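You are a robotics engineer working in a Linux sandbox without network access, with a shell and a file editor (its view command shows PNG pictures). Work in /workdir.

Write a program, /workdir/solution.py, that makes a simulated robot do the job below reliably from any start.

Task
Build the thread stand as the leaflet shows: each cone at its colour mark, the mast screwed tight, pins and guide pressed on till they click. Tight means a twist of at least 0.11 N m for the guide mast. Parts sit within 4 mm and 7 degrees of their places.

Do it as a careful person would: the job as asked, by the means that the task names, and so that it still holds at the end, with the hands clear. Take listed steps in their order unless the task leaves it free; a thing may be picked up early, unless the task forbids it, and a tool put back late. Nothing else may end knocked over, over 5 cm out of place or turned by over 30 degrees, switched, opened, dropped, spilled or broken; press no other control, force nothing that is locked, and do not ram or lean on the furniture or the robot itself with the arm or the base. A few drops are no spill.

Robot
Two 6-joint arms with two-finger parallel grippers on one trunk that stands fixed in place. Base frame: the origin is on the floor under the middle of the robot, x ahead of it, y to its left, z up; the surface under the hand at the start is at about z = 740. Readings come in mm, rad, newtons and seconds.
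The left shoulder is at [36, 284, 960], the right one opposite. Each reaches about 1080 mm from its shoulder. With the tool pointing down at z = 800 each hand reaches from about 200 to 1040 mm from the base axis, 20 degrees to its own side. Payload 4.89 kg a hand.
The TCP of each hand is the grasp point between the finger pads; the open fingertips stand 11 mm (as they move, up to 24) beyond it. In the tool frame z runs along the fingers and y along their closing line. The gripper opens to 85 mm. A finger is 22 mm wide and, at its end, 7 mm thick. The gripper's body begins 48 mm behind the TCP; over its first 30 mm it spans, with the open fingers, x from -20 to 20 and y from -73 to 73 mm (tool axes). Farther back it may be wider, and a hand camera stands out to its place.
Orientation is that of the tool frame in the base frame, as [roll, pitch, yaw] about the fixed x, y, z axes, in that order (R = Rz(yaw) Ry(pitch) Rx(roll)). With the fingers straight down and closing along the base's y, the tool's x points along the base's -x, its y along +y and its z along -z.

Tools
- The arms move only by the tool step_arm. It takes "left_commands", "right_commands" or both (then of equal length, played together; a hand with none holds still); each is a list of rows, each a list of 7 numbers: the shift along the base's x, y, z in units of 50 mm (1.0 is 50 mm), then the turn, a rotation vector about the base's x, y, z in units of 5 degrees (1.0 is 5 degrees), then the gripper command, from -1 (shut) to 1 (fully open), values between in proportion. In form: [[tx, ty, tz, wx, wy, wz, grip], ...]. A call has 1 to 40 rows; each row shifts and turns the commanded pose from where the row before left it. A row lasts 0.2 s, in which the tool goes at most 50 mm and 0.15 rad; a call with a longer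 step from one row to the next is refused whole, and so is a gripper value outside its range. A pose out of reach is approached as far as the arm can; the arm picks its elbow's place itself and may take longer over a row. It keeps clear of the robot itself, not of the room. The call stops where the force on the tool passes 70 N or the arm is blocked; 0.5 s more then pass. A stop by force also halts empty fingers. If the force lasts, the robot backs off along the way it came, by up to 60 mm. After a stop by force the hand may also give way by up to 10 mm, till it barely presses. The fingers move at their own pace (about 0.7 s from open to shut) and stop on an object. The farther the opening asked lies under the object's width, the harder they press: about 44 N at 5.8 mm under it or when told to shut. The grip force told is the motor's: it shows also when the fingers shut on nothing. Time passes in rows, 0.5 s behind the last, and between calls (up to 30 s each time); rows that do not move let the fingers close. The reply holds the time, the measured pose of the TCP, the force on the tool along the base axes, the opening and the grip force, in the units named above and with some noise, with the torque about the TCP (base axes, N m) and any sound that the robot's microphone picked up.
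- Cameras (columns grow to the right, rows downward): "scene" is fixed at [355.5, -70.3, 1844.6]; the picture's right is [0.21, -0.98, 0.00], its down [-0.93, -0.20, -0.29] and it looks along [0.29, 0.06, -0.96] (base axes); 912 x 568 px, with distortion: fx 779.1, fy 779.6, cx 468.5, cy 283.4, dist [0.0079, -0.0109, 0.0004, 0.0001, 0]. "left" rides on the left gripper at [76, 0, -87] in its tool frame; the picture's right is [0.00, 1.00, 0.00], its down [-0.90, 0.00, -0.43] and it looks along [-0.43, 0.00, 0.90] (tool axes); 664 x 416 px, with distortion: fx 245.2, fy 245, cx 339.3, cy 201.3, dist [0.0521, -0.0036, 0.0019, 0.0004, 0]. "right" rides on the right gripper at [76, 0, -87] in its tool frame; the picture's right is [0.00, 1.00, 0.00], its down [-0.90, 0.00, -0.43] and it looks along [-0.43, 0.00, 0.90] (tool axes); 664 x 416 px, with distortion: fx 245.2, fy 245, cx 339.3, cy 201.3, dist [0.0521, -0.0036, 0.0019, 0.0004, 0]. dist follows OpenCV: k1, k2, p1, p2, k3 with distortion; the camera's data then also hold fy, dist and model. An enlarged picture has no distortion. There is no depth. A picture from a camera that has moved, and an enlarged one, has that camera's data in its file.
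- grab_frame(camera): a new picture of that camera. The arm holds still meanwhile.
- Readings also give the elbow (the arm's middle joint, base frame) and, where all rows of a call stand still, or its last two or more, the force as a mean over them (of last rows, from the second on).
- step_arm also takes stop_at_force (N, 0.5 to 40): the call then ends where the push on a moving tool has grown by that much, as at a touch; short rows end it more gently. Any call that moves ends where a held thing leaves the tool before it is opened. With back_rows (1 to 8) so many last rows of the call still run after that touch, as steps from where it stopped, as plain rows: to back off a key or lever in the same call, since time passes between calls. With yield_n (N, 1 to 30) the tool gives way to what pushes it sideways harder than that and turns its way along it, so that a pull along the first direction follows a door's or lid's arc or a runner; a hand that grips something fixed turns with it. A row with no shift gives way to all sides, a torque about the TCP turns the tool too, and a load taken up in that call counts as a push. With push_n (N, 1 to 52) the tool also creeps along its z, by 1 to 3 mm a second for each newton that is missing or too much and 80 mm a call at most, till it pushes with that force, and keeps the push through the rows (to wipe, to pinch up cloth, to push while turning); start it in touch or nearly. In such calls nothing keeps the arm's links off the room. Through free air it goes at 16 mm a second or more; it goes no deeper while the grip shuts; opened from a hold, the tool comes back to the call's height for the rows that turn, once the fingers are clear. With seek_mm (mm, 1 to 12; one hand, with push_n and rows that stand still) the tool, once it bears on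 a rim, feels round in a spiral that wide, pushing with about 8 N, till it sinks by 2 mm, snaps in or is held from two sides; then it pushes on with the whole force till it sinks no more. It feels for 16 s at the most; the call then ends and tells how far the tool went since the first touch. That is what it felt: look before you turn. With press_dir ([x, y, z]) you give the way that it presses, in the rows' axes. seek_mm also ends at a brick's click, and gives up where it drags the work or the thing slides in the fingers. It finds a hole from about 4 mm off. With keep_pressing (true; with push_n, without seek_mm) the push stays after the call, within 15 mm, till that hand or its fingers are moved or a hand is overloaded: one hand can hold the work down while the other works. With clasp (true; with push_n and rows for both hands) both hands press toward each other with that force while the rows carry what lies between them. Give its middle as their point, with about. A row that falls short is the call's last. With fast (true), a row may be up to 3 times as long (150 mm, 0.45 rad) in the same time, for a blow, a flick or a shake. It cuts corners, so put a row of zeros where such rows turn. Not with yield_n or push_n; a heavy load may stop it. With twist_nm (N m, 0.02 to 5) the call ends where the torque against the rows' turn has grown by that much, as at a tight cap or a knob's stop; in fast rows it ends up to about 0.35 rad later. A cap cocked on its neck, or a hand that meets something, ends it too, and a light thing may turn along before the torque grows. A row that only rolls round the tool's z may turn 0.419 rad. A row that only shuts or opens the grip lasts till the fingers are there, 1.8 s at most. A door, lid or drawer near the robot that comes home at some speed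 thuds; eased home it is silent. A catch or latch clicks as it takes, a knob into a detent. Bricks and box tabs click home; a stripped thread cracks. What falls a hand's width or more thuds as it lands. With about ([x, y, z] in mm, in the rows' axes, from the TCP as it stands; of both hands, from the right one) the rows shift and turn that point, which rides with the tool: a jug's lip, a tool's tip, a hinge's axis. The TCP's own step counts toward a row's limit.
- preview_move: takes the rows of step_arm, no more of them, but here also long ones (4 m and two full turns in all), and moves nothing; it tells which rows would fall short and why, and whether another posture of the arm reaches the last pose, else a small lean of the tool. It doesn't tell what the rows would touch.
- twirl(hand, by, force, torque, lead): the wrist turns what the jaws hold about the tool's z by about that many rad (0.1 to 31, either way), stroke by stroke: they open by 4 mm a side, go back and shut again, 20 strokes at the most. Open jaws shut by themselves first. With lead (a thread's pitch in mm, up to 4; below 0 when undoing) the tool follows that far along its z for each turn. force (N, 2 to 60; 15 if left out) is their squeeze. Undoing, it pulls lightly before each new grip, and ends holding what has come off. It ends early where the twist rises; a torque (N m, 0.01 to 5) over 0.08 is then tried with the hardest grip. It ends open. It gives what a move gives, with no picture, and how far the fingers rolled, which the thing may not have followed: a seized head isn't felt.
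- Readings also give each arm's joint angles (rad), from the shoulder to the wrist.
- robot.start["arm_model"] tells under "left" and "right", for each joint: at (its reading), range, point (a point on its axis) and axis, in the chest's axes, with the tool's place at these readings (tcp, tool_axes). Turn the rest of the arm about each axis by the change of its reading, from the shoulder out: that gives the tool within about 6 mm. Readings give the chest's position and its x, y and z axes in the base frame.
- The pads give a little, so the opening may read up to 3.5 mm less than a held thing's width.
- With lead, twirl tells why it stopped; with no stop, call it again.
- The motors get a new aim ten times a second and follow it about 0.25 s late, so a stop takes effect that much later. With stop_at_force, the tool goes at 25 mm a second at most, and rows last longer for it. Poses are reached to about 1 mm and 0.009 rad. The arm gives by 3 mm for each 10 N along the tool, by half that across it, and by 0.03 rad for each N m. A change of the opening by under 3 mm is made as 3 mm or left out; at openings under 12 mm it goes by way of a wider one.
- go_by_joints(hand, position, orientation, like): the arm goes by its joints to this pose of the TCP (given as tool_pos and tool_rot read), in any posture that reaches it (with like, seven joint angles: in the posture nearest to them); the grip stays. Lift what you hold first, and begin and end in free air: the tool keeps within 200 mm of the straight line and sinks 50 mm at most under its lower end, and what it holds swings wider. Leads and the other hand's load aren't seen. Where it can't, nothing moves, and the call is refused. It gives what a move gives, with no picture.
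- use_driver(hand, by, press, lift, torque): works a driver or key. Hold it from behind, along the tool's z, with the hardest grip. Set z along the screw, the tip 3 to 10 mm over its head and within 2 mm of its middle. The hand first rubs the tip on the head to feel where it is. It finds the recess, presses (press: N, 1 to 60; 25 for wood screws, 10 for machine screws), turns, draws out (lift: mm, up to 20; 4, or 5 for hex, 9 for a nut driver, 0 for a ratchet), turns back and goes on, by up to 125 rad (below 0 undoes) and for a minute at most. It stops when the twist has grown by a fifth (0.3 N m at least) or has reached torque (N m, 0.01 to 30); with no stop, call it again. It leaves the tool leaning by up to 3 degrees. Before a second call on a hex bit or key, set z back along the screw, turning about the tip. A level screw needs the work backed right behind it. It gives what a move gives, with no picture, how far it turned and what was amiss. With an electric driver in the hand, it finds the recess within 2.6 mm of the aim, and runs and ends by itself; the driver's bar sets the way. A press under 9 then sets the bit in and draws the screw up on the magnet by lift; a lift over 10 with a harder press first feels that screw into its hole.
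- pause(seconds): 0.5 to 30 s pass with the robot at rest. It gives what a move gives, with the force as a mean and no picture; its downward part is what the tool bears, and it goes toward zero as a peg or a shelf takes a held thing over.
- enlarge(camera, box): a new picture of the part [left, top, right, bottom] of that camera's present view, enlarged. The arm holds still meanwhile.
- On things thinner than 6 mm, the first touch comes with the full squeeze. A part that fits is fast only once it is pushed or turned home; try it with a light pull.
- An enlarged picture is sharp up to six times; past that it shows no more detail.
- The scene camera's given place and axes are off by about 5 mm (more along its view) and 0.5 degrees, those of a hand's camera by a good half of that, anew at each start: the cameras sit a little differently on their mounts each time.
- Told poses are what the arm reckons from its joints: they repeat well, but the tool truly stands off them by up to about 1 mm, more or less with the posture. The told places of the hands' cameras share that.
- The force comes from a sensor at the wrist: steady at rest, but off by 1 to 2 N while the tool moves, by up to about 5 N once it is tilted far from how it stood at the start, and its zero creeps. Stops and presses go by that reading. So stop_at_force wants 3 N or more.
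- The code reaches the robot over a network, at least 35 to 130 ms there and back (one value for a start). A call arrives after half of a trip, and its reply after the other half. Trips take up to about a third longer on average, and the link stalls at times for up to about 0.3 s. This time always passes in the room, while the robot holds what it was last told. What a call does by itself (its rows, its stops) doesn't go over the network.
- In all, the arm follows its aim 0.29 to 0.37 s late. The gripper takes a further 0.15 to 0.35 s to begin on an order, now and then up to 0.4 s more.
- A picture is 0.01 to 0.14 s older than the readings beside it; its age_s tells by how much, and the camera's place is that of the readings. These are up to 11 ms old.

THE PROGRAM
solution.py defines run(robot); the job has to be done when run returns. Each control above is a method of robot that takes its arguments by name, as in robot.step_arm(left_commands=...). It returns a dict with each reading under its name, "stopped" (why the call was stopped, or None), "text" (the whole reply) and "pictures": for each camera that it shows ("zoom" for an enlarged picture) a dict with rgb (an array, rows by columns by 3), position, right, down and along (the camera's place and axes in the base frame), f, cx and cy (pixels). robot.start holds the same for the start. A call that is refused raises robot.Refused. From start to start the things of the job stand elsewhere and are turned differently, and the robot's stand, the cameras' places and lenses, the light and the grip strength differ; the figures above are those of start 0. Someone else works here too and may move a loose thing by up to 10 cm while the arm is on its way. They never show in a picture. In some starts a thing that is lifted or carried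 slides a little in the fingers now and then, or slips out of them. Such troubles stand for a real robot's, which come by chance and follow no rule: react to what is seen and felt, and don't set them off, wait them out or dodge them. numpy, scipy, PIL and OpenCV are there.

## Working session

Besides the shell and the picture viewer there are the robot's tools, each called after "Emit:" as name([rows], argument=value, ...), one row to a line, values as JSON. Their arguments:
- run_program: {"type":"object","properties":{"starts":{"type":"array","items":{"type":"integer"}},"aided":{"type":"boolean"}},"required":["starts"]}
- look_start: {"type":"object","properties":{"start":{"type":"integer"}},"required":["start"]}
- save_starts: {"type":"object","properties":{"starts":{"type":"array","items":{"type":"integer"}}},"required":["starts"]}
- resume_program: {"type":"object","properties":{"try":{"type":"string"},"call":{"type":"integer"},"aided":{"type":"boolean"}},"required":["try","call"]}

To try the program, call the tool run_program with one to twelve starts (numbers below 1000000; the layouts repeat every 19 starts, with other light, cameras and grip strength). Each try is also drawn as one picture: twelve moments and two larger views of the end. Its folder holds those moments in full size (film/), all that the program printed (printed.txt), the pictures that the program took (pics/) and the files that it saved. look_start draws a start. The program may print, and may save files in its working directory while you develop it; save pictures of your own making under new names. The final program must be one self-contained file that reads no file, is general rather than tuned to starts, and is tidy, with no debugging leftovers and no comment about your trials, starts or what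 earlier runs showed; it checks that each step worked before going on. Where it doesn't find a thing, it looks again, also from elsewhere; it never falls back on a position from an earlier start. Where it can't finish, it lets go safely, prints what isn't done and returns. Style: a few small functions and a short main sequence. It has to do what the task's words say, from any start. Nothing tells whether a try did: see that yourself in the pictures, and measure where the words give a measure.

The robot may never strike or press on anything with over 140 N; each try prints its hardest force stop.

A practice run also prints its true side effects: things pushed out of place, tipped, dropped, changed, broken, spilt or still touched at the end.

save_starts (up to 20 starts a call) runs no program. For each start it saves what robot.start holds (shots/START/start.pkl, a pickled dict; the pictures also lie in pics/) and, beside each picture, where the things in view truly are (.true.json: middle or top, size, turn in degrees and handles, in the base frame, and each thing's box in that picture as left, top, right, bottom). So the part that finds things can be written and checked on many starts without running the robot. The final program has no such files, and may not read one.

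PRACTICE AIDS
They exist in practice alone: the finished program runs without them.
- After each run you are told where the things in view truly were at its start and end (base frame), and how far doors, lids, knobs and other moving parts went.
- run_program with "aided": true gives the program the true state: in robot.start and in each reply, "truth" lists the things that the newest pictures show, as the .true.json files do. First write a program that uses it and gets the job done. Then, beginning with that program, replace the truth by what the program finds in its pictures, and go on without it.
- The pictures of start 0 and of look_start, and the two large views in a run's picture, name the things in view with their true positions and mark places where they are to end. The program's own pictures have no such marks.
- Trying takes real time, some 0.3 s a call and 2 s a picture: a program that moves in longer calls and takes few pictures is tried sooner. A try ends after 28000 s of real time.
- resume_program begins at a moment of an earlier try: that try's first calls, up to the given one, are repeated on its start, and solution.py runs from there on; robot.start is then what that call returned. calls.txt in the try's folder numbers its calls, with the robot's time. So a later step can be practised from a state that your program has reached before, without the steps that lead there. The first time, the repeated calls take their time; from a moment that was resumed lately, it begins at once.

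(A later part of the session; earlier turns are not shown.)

Emit:
run_program(starts=[407,410,411,412,413,414,415,416,417,418,419])

```text
start 407: the program ran to its end; ended at 814 s after 472 calls; force stops 0; side effects: none; picture: runs/034_start407/film.png
truly, at the start (base frame, mm): spool dish middle [730.0, 297.0, 745.0], turned -46.0 degrees; felt pad middle [631.0, 286.0, 744.0], turned -82.0 degrees; cone holder middle [842.0, -134.0, 760.0], turned -7.0 degrees; yellow thread cone middle [788.0, -424.0, 795.0], turned 93.0 degrees; spool dish middle [865.0, -57.0, 745.0], turned 164.0 degrees; felt pad middle [638.0, 419.0, 744.0], turned 133.0 degrees; cone holder middle [714.0, -330.0, 760.0], turned -77.0 degrees; red thread cone middle [878.0, -476.0, 795.0], turned 91.0 degrees; spool dish middle [854.0, 396.0, 745.0], turned -59.0 degrees; felt pad middle [668.0, 107.0, 744.0], turned 86.0 degrees; cone holder middle [882.0, -209.0, 760.0], turned 98.0 degrees; blue thread cone middle [856.0, -292.0, 795.0], turned -102.0 degrees; spool pin middle [827.0, 256.0, 798.0], turned -88.0 degrees; spool pin middle [829.0, 208.0, 798.0], turned -88.0 degrees; spool pin middle [831.0, 160.0, 798.0], turned -88.0 degrees; guide mast middle [833.0, 106.0, 841.0], turned -88.0 degrees
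truly, at the end (base frame, mm): spool dish middle [706.0, -86.0, 766.0], turned -45.0 degrees; felt pad middle [707.0, -85.0, 769.0], turned -90.0 degrees; cone holder middle [705.0, 10.0, 793.0], turned -8.0 degrees; yellow thread cone middle [705.0, 10.0, 828.0], turned 93.0 degrees; spool dish middle [706.0, 10.0, 766.0], turned 120.0 degrees; felt pad middle [706.0, -180.0, 769.0], turned 162.0 degrees; cone holder middle [705.0, -180.0, 793.0], turned -77.0 degrees; red thread cone middle [705.0, -84.0, 828.0], turned 54.0 degrees; spool dish middle [705.0, -180.0, 766.0], turned -17.0 degrees; felt pad middle [707.0, 10.0, 769.0], turned 24.0 degrees; cone holder middle [705.0, -85.0, 793.0], turned 67.0 degrees; blue thread cone middle [704.0, -180.0, 828.0], turned -117.0 degrees; spool pin middle [706.0, 10.0, 800.0], turned -29.0 degrees; spool pin middle [706.0, -85.0, 799.0], turned -28.0 degrees; spool pin middle [705.0, -180.0, 800.0], turned 3.0 degrees; guide mast middle [778.0, -85.0, 856.0], turned -88.0 degrees
Trying again, since the dish is not in the jaws.
Trying again, since the dish is not at its place.
Trying again, since the pad is not in the jaws.

start 410: the program ran to its end; ended at 788 s after 432 calls; force stops 0; side effects: none; picture: runs/034_start410/film.png
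truly, at the start (base frame, mm): spool dish middle [552.0, 40.0, 745.0], turned -61.0 degrees; felt pad middle [685.0, 170.0, 744.0], turned -167.0 degrees; cone holder middle [856.0, -86.0, 760.0], turned 63.0 degrees; yellow thread cone middle [819.0, -397.0, 795.0], turned -105.0 degrees; spool dish middle [540.0, 365.0, 745.0], turned -30.0 degrees; felt pad middle [559.0, 233.0, 744.0], turned 148.0 degrees; cone holder middle [701.0, -285.0, 760.0], turned -163.0 degrees; red thread cone middle [918.0, -413.0, 795.0], turned -75.0 degrees; spool dish middle [654.0, 381.0, 745.0], turned -2.0 degrees; felt pad middle [925.0, 252.0, 744.0], turned -96.0 degrees; cone holder middle [839.0, -305.0, 760.0], turned 48.0 degrees; blue thread cone middle [856.0, -208.0, 795.0], turned 99.0 degrees; spool pin middle [796.0, 306.0, 798.0], turned -88.0 degrees; spool pin middle [798.0, 259.0, 798.0], turned -88.0 degrees; spool pin middle [800.0, 211.0, 798.0], turned -88.0 degrees; guide mast middle [802.0, 157.0, 841.0], turned -88.0 degrees
truly, at the end (base frame, mm): spool dish middle [705.0, 9.0, 766.0], turned -76.0 degrees; felt pad middle [706.0, 10.0, 769.0], turned 155.0 degrees; cone holder middle [705.0, 10.0, 793.0], turned 65.0 degrees; yellow thread cone middle [706.0, 10.0, 828.0], turned -105.0 degrees; spool dish middle [705.0, -180.0, 766.0], turned 0.0 degrees; felt pad middle [704.0, -85.0, 769.0], turned 161.0 degrees; cone holder middle [704.0, -85.0, 793.0], turned -132.0 degrees; red thread cone middle [705.0, -84.0, 828.0], turned -30.0 degrees; spool dish middle [705.0, -85.0, 766.0], turned -17.0 degrees; felt pad middle [705.0, -180.0, 769.0], turned -88.0 degrees; cone holder middle [705.0, -181.0, 793.0], turned 21.0 degrees; blue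 thread cone middle [703.0, -180.0, 828.0], turned 39.0 degrees; spool pin middle [705.0, 10.0, 799.0], turned -29.0 degrees; spool pin middle [705.0, -85.0, 800.0], turned -35.0 degrees; guide mast middle [777.0, -85.0, 856.0], turned -57.0 degrees; thread guide middle [743.0, -85.0, 946.0], turned -90.0 degrees
Trying again, since the pad is not in the jaws.
Trying again, since the pad is not in the jaws.

start 411: the program ran to its end; ended at 753 s after 388 calls; force stops 0; side effects: none; picture: runs/034_start411/film.png
truly, at the start (base frame, mm): spool dish middle [662.0, 38.0, 745.0], turned 96.0 degrees; felt pad middle [643.0, 127.0, 744.0], turned -90.0 degrees; cone holder middle [648.0, -89.0, 760.0], turned -21.0 degrees; yellow thread cone middle [843.0, -239.0, 795.0], turned 16.0 degrees; spool dish middle [681.0, 342.0, 745.0], turned -117.0 degrees; felt pad middle [699.0, 247.0, 744.0], turned -32.0 degrees; cone holder middle [1045.0, -254.0, 760.0], turned -121.0 degrees; red thread cone middle [841.0, -383.0, 795.0], turned 168.0 degrees; spool dish middle [825.0, 523.0, 745.0], turned 77.0 degrees; felt pad middle [779.0, 338.0, 744.0], turned 92.0 degrees; cone holder middle [929.0, -383.0, 760.0], turned -58.0 degrees; blue thread cone middle [947.0, -150.0, 795.0], turned -29.0 degrees; spool pin middle [938.0, 442.0, 798.0], turned -81.0 degrees; spool pin middle [946.0, 394.0, 798.0], turned -81.0 degrees; spool pin middle [953.0, 347.0, 798.0], turned -81.0 degrees; guide mast middle [961.0, 294.0, 841.0], turned -81.0 degrees
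truly, at the end (base frame, mm): spool dish middle [804.0, 160.0, 766.0], turned 89.0 degrees; yellow thread cone middle [803.0, 160.0, 828.0], turned 47.0 degrees; spool dish middle [805.0, 66.0, 766.0], turned -139.0 degrees; felt pad middle [805.0, 65.0, 769.0], turned -38.0 degrees; cone holder middle [804.0, 65.0, 793.0], turned -116.0 degrees; red thread cone middle [805.0, 65.0, 828.0], turned -162.0 degrees; spool dish middle [805.0, -30.0, 766.0], turned 107.0 degrees; felt pad middle [805.0, -30.0, 769.0], turned 83.0 degrees; cone holder middle [806.0, -30.0, 793.0], turned 75.0 degrees; blue thread cone middle [805.0, -30.0, 828.0], turned 1.0 degrees; spool pin middle [805.0, 65.0, 800.0], turned -21.0 degrees; spool pin middle [805.0, -30.0, 799.0], turned -36.0 degrees; guide mast middle [877.0, 65.0, 856.0], turned -81.0 degrees; thread guide middle [843.0, 65.0, 946.0], turned -90.0 degrees

start 412: the program ran to its end; ended at 836 s after 458 calls; force stops 0; side effects: none; picture: runs/034_start412/film.png
truly, at the start (base frame, mm): spool dish middle [724.0, 75.0, 745.0], turned -81.0 degrees; felt pad middle [524.0, 5.0, 744.0], turned 8.0 degrees; cone holder middle [571.0, -138.0, 760.0], turned 35.0 degrees; yellow thread cone middle [694.0, -561.0, 795.0], turned 104.0 degrees; spool dish middle [729.0, 182.0, 745.0], turned 160.0 degrees; felt pad middle [615.0, 220.0, 744.0], turned 94.0 degrees; cone holder middle [807.0, -472.0, 760.0], turned -170.0 degrees; red thread cone middle [791.0, -588.0, 795.0], turned -100.0 degrees; spool dish middle [618.0, 117.0, 745.0], turned 153.0 degrees; felt pad middle [642.0, 328.0, 744.0], turned -174.0 degrees; cone holder middle [833.0, -408.0, 760.0], turned 91.0 degrees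; blue thread cone middle [672.0, -358.0, 795.0], turned -131.0 degrees; spool pin middle [834.0, 221.0, 798.0], turned -81.0 degrees; spool pin middle [842.0, 174.0, 798.0], turned -81.0 degrees; spool pin middle [850.0, 126.0, 798.0], turned -81.0 degrees; guide mast middle [859.0, 73.0, 841.0], turned -81.0 degrees
truly, at the end (base frame, mm): spool dish middle [705.0, -41.0, 766.0], turned -96.0 degrees; felt pad middle [705.0, -41.0, 769.0], turned 11.0 degrees; cone holder middle [705.0, -40.0, 793.0], turned 22.0 degrees; yellow thread cone middle [705.0, -40.0, 828.0], turned 105.0 degrees; spool dish middle [705.0, -231.0, 766.0], turned 147.0 degrees; felt pad middle [706.0, -135.0, 769.0], turned 106.0 degrees; red thread cone middle [705.0, -135.0, 828.0], turned -145.0 degrees; spool dish middle [705.0, -135.0, 766.0], turned 140.0 degrees; felt pad middle [705.0, -230.0, 769.0], turned -161.0 degrees; cone holder middle [705.0, -134.0, 793.0], turned 62.0 degrees; blue thread cone middle [705.0, -230.0, 828.0], turned -146.0 degrees; spool pin middle [705.0, -40.0, 800.0], turned -11.0 degrees; spool pin middle [705.0, -135.0, 800.0], turned -20.0 degrees; spool pin middle [705.0, -230.0, 800.0], turned -35.0 degrees; guide mast middle [777.0, -135.0, 856.0], turned -80.0 degrees; thread guide middle [743.0, -135.0, 946.0], turned -90.0 degrees
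Trying again, since the pad is not in the jaws.
Trying again, since the pad is not between the jaws.

start 413: the program ran to its end; ended at 868 s after 485 calls; force stops 0; side effects: none; picture: runs/034_start413/film.png
truly, at the start (base frame, mm): spool dish middle [649.0, 142.0, 745.0], turned -11.0 degrees; felt pad middle [779.0, 437.0, 744.0], turned -125.0 degrees; cone holder middle [587.0, -105.0, 760.0], turned -130.0 degrees; yellow thread cone middle [827.0, -428.0, 795.0], turned 175.0 degrees; spool dish middle [575.0, 311.0, 745.0], turned 23.0 degrees; felt pad middle [669.0, 312.0, 744.0], turned 109.0 degrees; cone holder middle [830.0, -599.0, 760.0], turned -53.0 degrees; red thread cone middle [920.0, -491.0, 795.0], turned -67.0 degrees; spool dish middle [551.0, 143.0, 745.0], turned 35.0 degrees; felt pad middle [557.0, 22.0, 744.0], turned -107.0 degrees; cone holder middle [727.0, -401.0, 760.0], turned -68.0 degrees; blue thread cone middle [814.0, -285.0, 795.0], turned 152.0 degrees; spool pin middle [852.0, 275.0, 798.0], turned -110.0 degrees; spool pin middle [836.0, 229.0, 798.0], turned -110.0 degrees; spool pin middle [820.0, 184.0, 798.0], turned -110.0 degrees; guide mast middle [801.0, 134.0, 841.0], turned -110.0 degrees
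truly, at the end (base frame, mm): spool dish middle [705.0, 10.0, 766.0], turned -25.0 degrees; yellow thread cone middle [704.0, 9.0, 828.0], turned -81.0 degrees; spool dish middle [705.0, -180.0, 766.0], turned 50.0 degrees; felt pad middle [704.0, -85.0, 769.0], turned 111.0 degrees; red thread cone middle [705.0, -85.0, 828.0], turned -112.0 degrees; spool dish middle [705.0, -86.0, 766.0], turned 22.0 degrees; blue thread cone middle [704.0, -180.0, 828.0], turned 136.0 degrees; spool pin middle [705.0, -85.0, 800.0], turned -8.0 degrees; spool pin middle [705.0, -180.0, 800.0], turned -35.0 degrees; guide mast middle [777.0, -85.0, 856.0], turned -90.0 degrees; thread guide middle [743.0, -85.0, 946.0], turned -90.0 degrees
Trying again, since the cone is not in the jaws.
Trying again, since the cone is not at its place.

start 414: the program ran to its end; ended at 768 s after 400 calls; force stops 0; side effects: none; picture: runs/034_start414/film.png
truly, at the start (base frame, mm): spool dish middle [591.0, -116.0, 745.0], turned -13.0 degrees; felt pad middle [604.0, 357.0, 744.0], turned -168.0 degrees; cone holder middle [840.0, 37.0, 760.0], turned 70.0 degrees; yellow thread cone middle [916.0, -321.0, 795.0], turned -147.0 degrees; spool dish middle [857.0, 126.0, 745.0], turned -97.0 degrees; felt pad middle [675.0, 262.0, 744.0], turned 130.0 degrees; cone holder middle [677.0, -307.0, 760.0], turned -4.0 degrees; red thread cone middle [793.0, -250.0, 795.0], turned 101.0 degrees; spool dish middle [680.0, 459.0, 745.0], turned 95.0 degrees; felt pad middle [585.0, 464.0, 744.0], turned -109.0 degrees; cone holder middle [702.0, -377.0, 760.0], turned 106.0 degrees; blue thread cone middle [860.0, -143.0, 795.0], turned -118.0 degrees;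 spool pin middle [773.0, 367.0, 798.0], turned -66.0 degrees; spool pin middle [793.0, 323.0, 798.0], turned -66.0 degrees; spool pin middle [813.0, 280.0, 798.0], turned -66.0 degrees; guide mast middle [835.0, 230.0, 841.0], turned -66.0 degrees
truly, at the end (base frame, mm): spool dish middle [705.0, 110.0, 766.0], turned -12.0 degrees; felt pad middle [705.0, 15.0, 769.0], turned -169.0 degrees; cone holder middle [705.0, 109.0, 793.0], turned 69.0 degrees; yellow thread cone middle [706.0, 110.0, 828.0], turned -147.0 degrees; spool dish middle [705.0, 15.0, 766.0], turned -145.0 degrees; felt pad middle [705.0, 110.0, 769.0], turned 148.0 degrees; cone holder middle [706.0, 15.0, 793.0], turned 23.0 degrees; red thread cone middle [706.0, 16.0, 828.0], turned 146.0 degrees; spool dish middle [705.0, -80.0, 766.0], turned 82.0 degrees; felt pad middle [706.0, -80.0, 769.0], turned -119.0 degrees; cone holder middle [704.0, -80.0, 793.0], turned 113.0 degrees; blue thread cone middle [705.0, -80.0, 828.0], turned -178.0 degrees; spool pin middle [705.0, 110.0, 800.0], turned -21.0 degrees; spool pin middle [705.0, 15.0, 799.0], turned -20.0 degrees; spool pin middle [705.0, -80.0, 800.0], turned -35.0 degrees; guide mast middle [777.0, 15.0, 856.0], turned -66.0 degrees
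Trying again, since the pad is not between the jaws.

start 415: the program ran to its end; ended at 743 s after 413 calls; force stops 0; side effects: none; picture: runs/034_start415/film.png
truly, at the start (base frame, mm): spool dish middle [513.0, -47.0, 745.0], turned -136.0 degrees; felt pad middle [577.0, 394.0, 744.0], turned 167.0 degrees; cone holder middle [581.0, -520.0, 760.0], turned 96.0 degrees; yellow thread cone middle [878.0, -369.0, 795.0], turned 121.0 degrees; spool dish middle [787.0, 397.0, 745.0], turned 65.0 degrees; felt pad middle [542.0, 66.0, 744.0], turned 24.0 degrees; cone holder middle [736.0, -311.0, 760.0], turned 151.0 degrees; red thread cone middle [746.0, -591.0, 795.0], turned 79.0 degrees; spool dish middle [597.0, 248.0, 745.0], turned 90.0 degrees; felt pad middle [506.0, 149.0, 744.0], turned 161.0 degrees; cone holder middle [757.0, -463.0, 760.0], turned -177.0 degrees; blue thread cone middle [639.0, -332.0, 795.0], turned 111.0 degrees; spool pin middle [801.0, 276.0, 798.0], turned -111.0 degrees; spool pin middle [784.0, 231.0, 798.0], turned -111.0 degrees; spool pin middle [766.0, 186.0, 798.0], turned -111.0 degrees; guide mast middle [747.0, 136.0, 841.0], turned -111.0 degrees
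truly, at the end (base frame, mm): spool dish middle [655.0, 10.0, 766.0], turned -148.0 degrees; felt pad middle [656.0, -181.0, 769.0], turned 152.0 degrees; yellow thread cone middle [657.0, 11.0, 828.0], turned 121.0 degrees; spool dish middle [656.0, -181.0, 766.0], turned 65.0 degrees; felt pad middle [656.0, 10.0, 769.0], turned 17.0 degrees; cone holder middle [656.0, 11.0, 793.0], turned -179.0 degrees; red thread cone middle [654.0, -85.0, 828.0], turned 138.0 degrees; spool dish middle [656.0, -85.0, 766.0], turned 89.0 degrees; felt pad middle [655.0, -85.0, 769.0], turned 144.0 degrees; cone holder middle [656.0, -85.0, 793.0], turned -177.0 degrees; blue thread cone middle [654.0, -180.0, 828.0], turned 81.0 degrees; spool pin middle [655.0, 10.0, 800.0], turned -21.0 degrees; spool pin middle [655.0, -85.0, 799.0], turned -19.0 degrees; spool pin middle [655.0, -180.0, 800.0], turned -36.0 degrees; guide mast middle [727.0, -85.0, 856.0], turned -111.0 degrees; thread guide middle [693.0, -85.0, 946.0], turned -90.0 degrees

start 416: the program ran to its end; ended at 871 s after 481 calls; force stops 0; side effects: none; picture: runs/034_start416/film.png
truly, at the start (base frame, mm): spool dish middle [677.0, 358.0, 745.0], turned 37.0 degrees; felt pad middle [638.0, 232.0, 744.0], turned 172.0 degrees; cone holder middle [1004.0, -391.0, 760.0], turned 89.0 degrees; yellow thread cone middle [909.0, -325.0, 795.0], turned 128.0 degrees; spool dish middle [743.0, 456.0, 745.0], turned 156.0 degrees; felt pad middle [577.0, -40.0, 744.0], turned 0.0 degrees; cone holder middle [715.0, -226.0, 760.0], turned -4.0 degrees; red thread cone middle [781.0, -302.0, 795.0], turned -76.0 degrees; spool dish middle [638.0, 494.0, 745.0], turned -95.0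 degrees; felt pad middle [583.0, 346.0, 744.0], turned -173.0 degrees; cone holder middle [875.0, -194.0, 760.0], turned 71.0 degrees; blue thread cone middle [858.0, -38.0, 795.0], turned 158.0 degrees; spool pin middle [835.0, 403.0, 798.0], turned -79.0 degrees; spool pin middle [844.0, 355.0, 798.0], turned -79.0 degrees; spool pin middle [853.0, 308.0, 798.0], turned -79.0 degrees; guide mast middle [863.0, 255.0, 841.0], turned -79.0 degrees
truly, at the end (base frame, mm): spool dish middle [706.0, 111.0, 766.0], turned 30.0 degrees; felt pad middle [706.0, 15.0, 769.0], turned 180.0 degrees; cone holder middle [704.0, -81.0, 793.0], turned 90.0 degrees; yellow thread cone middle [703.0, 110.0, 828.0], turned 128.0 degrees; spool dish middle [706.0, 16.0, 766.0], turned 154.0 degrees; felt pad middle [705.0, 110.0, 769.0], turned 18.0 degrees; cone holder middle [704.0, 110.0, 793.0], turned -4.0 degrees; red thread cone middle [705.0, 16.0, 828.0], turned -30.0 degrees; spool dish middle [706.0, -80.0, 766.0], turned -110.0 degrees; felt pad middle [706.0, -81.0, 769.0], turned -179.0 degrees; cone holder middle [704.0, 15.0, 793.0], turned 69.0 degrees; blue thread cone middle [705.0, -81.0, 828.0], turned 98.0 degrees; spool pin middle [705.0, 15.0, 800.0], turned -17.0 degrees; spool pin middle [705.0, -80.0, 800.0], turned -34.0 degrees; guide mast middle [777.0, 15.0, 856.0], turned -75.0 degrees; thread guide middle [743.0, 15.0, 946.0], turned -90.0 degrees
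Trying again, since the pin is not in the jaws.
Trying again, since the pin is not at its place.

start 417: the program ran to its end; ended at 755 s after 380 calls; force stops 0; side effects: none; picture: runs/034_start417/film.png
truly, at the start (base frame, mm): spool dish middle [559.0, 88.0, 745.0], turned -83.0 degrees; felt pad middle [575.0, -47.0, 744.0], turned 111.0 degrees; cone holder middle [563.0, -176.0, 760.0], turned -132.0 degrees; yellow thread cone middle [719.0, -335.0, 795.0], turned -84.0 degrees; spool dish middle [531.0, 179.0, 745.0], turned 13.0 degrees; felt pad middle [769.0, 402.0, 744.0], turned 152.0 degrees; cone holder middle [689.0, -441.0, 760.0], turned -148.0 degrees; red thread cone middle [712.0, -552.0, 795.0], turned 103.0 degrees; spool dish middle [618.0, 271.0, 745.0], turned 33.0 degrees; felt pad middle [688.0, 127.0, 744.0], turned 41.0 degrees; cone holder middle [957.0, -525.0, 760.0], turned 97.0 degrees; blue thread cone middle [907.0, -378.0, 795.0], turned -79.0 degrees; spool pin middle [833.0, 294.0, 798.0], turned -109.0 degrees; spool pin middle [818.0, 249.0, 798.0], turned -109.0 degrees; spool pin middle [802.0, 203.0, 798.0], turned -109.0 degrees; guide mast middle [785.0, 152.0, 841.0], turned -109.0 degrees
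truly, at the end (base frame, mm): spool dish middle [706.0, 10.0, 766.0], turned -87.0 degrees; felt pad middle [706.0, 10.0, 769.0], turned 108.0 degrees; cone holder middle [706.0, 10.0, 793.0], turned -157.0 degrees; yellow thread cone middle [706.0, 10.0, 828.0], turned -83.0 degrees; spool dish middle [705.0, -85.0, 766.0], turned -2.0 degrees; felt pad middle [704.0, -180.0, 769.0], turned -169.0 degrees; cone holder middle [704.0, -86.0, 793.0], turned -150.0 degrees; red thread cone middle [704.0, -85.0, 828.0], turned 59.0 degrees; spool dish middle [704.0, -180.0, 766.0], turned 62.0 degrees; felt pad middle [706.0, -85.0, 769.0], turned 41.0 degrees; cone holder middle [704.0, -180.0, 793.0], turned 97.0 degrees; blue thread cone middle [706.0, -181.0, 828.0], turned -95.0 degrees; spool pin middle [706.0, 10.0, 800.0], turned -17.0 degrees; spool pin middle [705.0, -85.0, 800.0], turned -18.0 degrees; guide mast middle [777.0, -85.0, 856.0], turned -79.0 degrees; thread guide middle [743.0, -86.0, 946.0], turned -89.0 degrees

start 418: the program ran to its end; ended at 742 s after 382 calls; force stops 0; side effects: none; picture: runs/034_start418/film.png
truly, at the start (base frame, mm): spool dish middle [577.0, 143.0, 745.0], turned -148.0 degrees; felt pad middle [806.0, -91.0, 744.0], turned 76.0 degrees; cone holder middle [634.0, -332.0, 760.0], turned -92.0 degrees; yellow thread cone middle [730.0, -286.0, 795.0], turned -30.0 degrees; spool dish middle [519.0, 32.0, 745.0], turned -31.0 degrees; felt pad middle [560.0, 271.0, 744.0], turned -52.0 degrees; cone holder middle [776.0, -545.0, 760.0], turned -90.0 degrees; red thread cone middle [744.0, -380.0, 795.0], turned -16.0 degrees; spool dish middle [856.0, 284.0, 745.0], turned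 -34.0 degrees; felt pad middle [729.0, 307.0, 744.0], turned -164.0 degrees; cone holder middle [881.0, -425.0, 760.0], turned 4.0 degrees; blue thread cone middle [822.0, -240.0, 795.0], turned 87.0 degrees; spool pin middle [810.0, 182.0, 798.0], turned -89.0 degrees; spool pin middle [811.0, 134.0, 798.0], turned -89.0 degrees; spool pin middle [812.0, 86.0, 798.0], turned -89.0 degrees; guide mast middle [813.0, 32.0, 841.0], turned -89.0 degrees
truly, at the end (base frame, mm): spool dish middle [655.0, -85.0, 766.0], turned -162.0 degrees; felt pad middle [655.0, 11.0, 769.0], turned 98.0 degrees; cone holder middle [655.0, 10.0, 793.0], turned -92.0 degrees; yellow thread cone middle [655.0, 11.0, 828.0], turned -3.0 degrees; spool dish middle [656.0, 10.0, 766.0], turned -47.0 degrees; felt pad middle [655.0, -85.0, 769.0], turned -54.0 degrees; cone holder middle [654.0, -180.0, 793.0], turned -74.0 degrees; red thread cone middle [653.0, -84.0, 828.0], turned 30.0 degrees; spool dish middle [655.0, -180.0, 766.0], turned -49.0 degrees; felt pad middle [655.0, -180.0, 769.0], turned -161.0 degrees; cone holder middle [655.0, -85.0, 793.0], turned 5.0 degrees; blue thread cone middle [655.0, -180.0, 828.0], turned 24.0 degrees; spool pin middle [655.0, 10.0, 800.0], turned -29.0 degrees; spool pin middle [655.0, -85.0, 799.0], turned -29.0 degrees; spool pin middle [654.0, -180.0, 800.0], turned 1.0 degrees; guide mast middle [727.0, -85.0, 856.0], turned -89.0 degrees

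start 419: the program ran to its end; ended at 736 s after 391 calls; force stops 0; side effects: none; picture: runs/034_start419/film.png
truly, at the start (base frame, mm): spool dish middle [705.0, 187.0, 745.0], turned 102.0 degrees; felt pad middle [575.0, 86.0, 744.0], turned 24.0 degrees; cone holder middle [617.0, -61.0, 760.0], turned -12.0 degrees; yellow thread cone middle [901.0, -340.0, 795.0], turned 127.0 degrees; spool dish middle [934.0, 27.0, 745.0], turned 8.0 degrees; felt pad middle [612.0, 269.0, 744.0], turned 126.0 degrees; cone holder middle [916.0, -69.0, 760.0], turned 64.0 degrees; red thread cone middle [993.0, -486.0, 795.0], turned -176.0 degrees; spool dish middle [753.0, 442.0, 745.0], turned 62.0 degrees; felt pad middle [616.0, 378.0, 744.0], turned -9.0 degrees; cone holder middle [774.0, -383.0, 760.0], turned 176.0 degrees; blue thread cone middle [645.0, -228.0, 795.0], turned -103.0 degrees; spool pin middle [804.0, 310.0, 798.0], turned -59.0 degrees; spool pin middle [829.0, 268.0, 798.0], turned -59.0 degrees; spool pin middle [853.0, 227.0, 798.0], turned -59.0 degrees; guide mast middle [881.0, 181.0, 841.0], turned -59.0 degrees
truly, at the end (base frame, mm): spool dish middle [755.0, -36.0, 766.0], turned 90.0 degrees; felt pad middle [756.0, 60.0, 769.0], turned 5.0 degrees; cone holder middle [756.0, 59.0, 793.0], turned -42.0 degrees; yellow thread cone middle [756.0, 59.0, 828.0], turned 128.0 degrees; spool dish middle [755.0, 59.0, 766.0], turned 41.0 degrees; felt pad middle [755.0, -35.0, 769.0], turned 113.0 degrees; cone holder middle [754.0, -35.0, 793.0], turned 66.0 degrees; red thread cone middle [755.0, -35.0, 828.0], turned -146.0 degrees; spool dish middle [756.0, -130.0, 766.0], turned 108.0 degrees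; felt pad middle [755.0, -130.0, 769.0], turned 35.0 degrees; blue thread cone middle [754.0, -128.0, 828.0], turned -134.0 degrees; spool pin middle [755.0, -35.0, 800.0], turned -30.0 degrees; guide mast middle [827.0, -35.0, 856.0], turned -59.0 degrees; thread guide middle [793.0, -36.0, 946.0], turned -90.0 degrees
```

```bash
cd /workdir; cat dev/ends.py; python3 dev/ends.py 034 407:720,-85,850 410:720,-85,850 411:820,65,850 412:720,-135,850 413:720,-85,850 414:720,15,850 415:670,-85,850 416:720,15,850 417:720,-85,850 418:670,-85,850 419:770,-35,850; ls runs/034_start413/film; for s in 407 410 411 412 413 414 415 416 417 418 419; do echo $s $(grep -c twirl runs/034_start$s/calls.txt); done
```

```text
"""python3 dev/ends.py RUN start:x,y ... -> view/m.png: crops of the last film frame round a base-frame point"""
from PIL import Image, ImageDraw
import glob,sys,json,numpy as np
T=[]
for a in sys.argv[2:]:
    s,p=a.split(':'); p=np.array([float(v) for v in p.split(',')]+[770.])[:3]
    d=f'/workdir/runs/{sys.argv[1]}_start{s}'; im=Image.open(sorted(glob.glob(d+'/film/*'))[-1])
    js=sorted(glob.glob(d+'/pics/*scene.json'))
    c=json.load(open(js[0] if js else '/workdir/start0/pics/000_scene.json'))
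    q=p-np.array(c['position']); z=q@c['along']; k=640/912
    u,v=(c['cx']+c['f']*(q@c['right'])/z)*k,(c['cy']+c['f']*(q@c['down'])/z)*k
    t=im.crop((int(u-60),int(v-50),int(u+60),int(v+50))).resize((360,300),Image.LANCZOS); ImageDraw.Draw(t).text((4,4),s,fill='yellow'); T.append(t)
M=Image.new('RGB',(360*min(4,len(T)),300*((len(T)+3)//4)))
for i,t in enumerate(T): M.paste(t,(360*(i%4),300*(i//4)))
M.save('/workdir/view/m.png')
00_0s.png
01_25s.png
02_72s.png
03_99s.png
04_147s.png
05_186s.png
06_261s.png
07_326s.png
08_450s.png
09_607s.png
10_800s.png
11_868s.png
407 4
410 4
411 4
412 4
413 4
414 4
415 4
416 4
417 4
418 4
419 4
```

View /workdir/view/m.png

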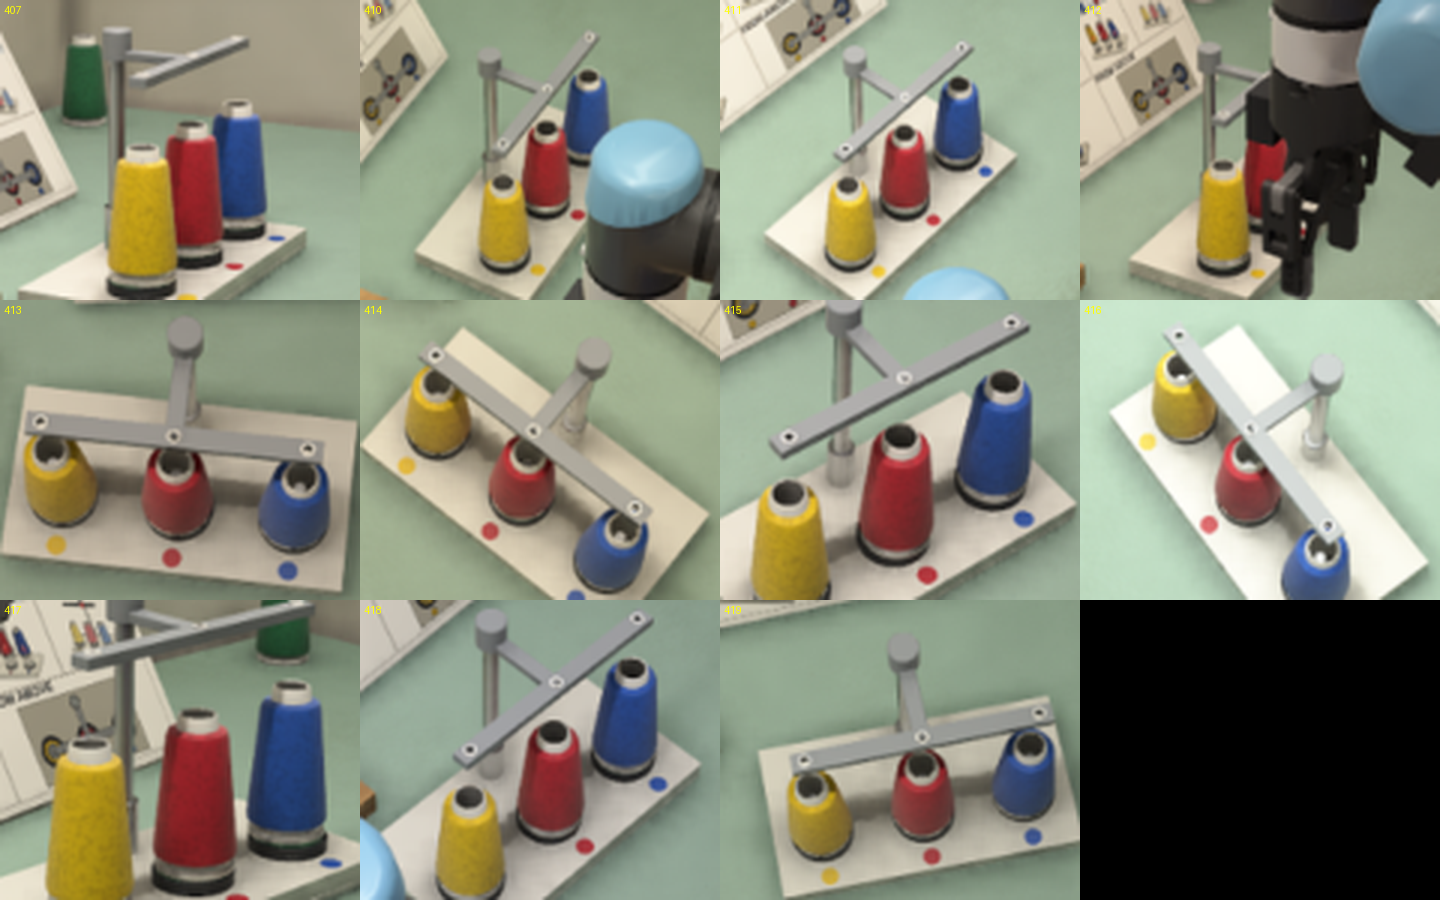

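```bash
cd /workdir; cmp solution.py runs/034_start419/solution.py && echo "solution.py is the version just tried"; grep -l "Stopped" runs/034_*/printed.txt; cat runs/034_start41*/printed.txt | grep "Trying again" | sort | uniq -c
```

```text
solution.py is the version just tried
      1 Trying again, since the cone is not at its place.
      1 Trying again, since the cone is not in the jaws.
      2 Trying again, since the pad is not between the jaws.
      3 Trying again, since the pad is not in the jaws.
      1 Trying again, since the pin is not at its place.
      1 Trying again, since the pin is not in the jaws.
```

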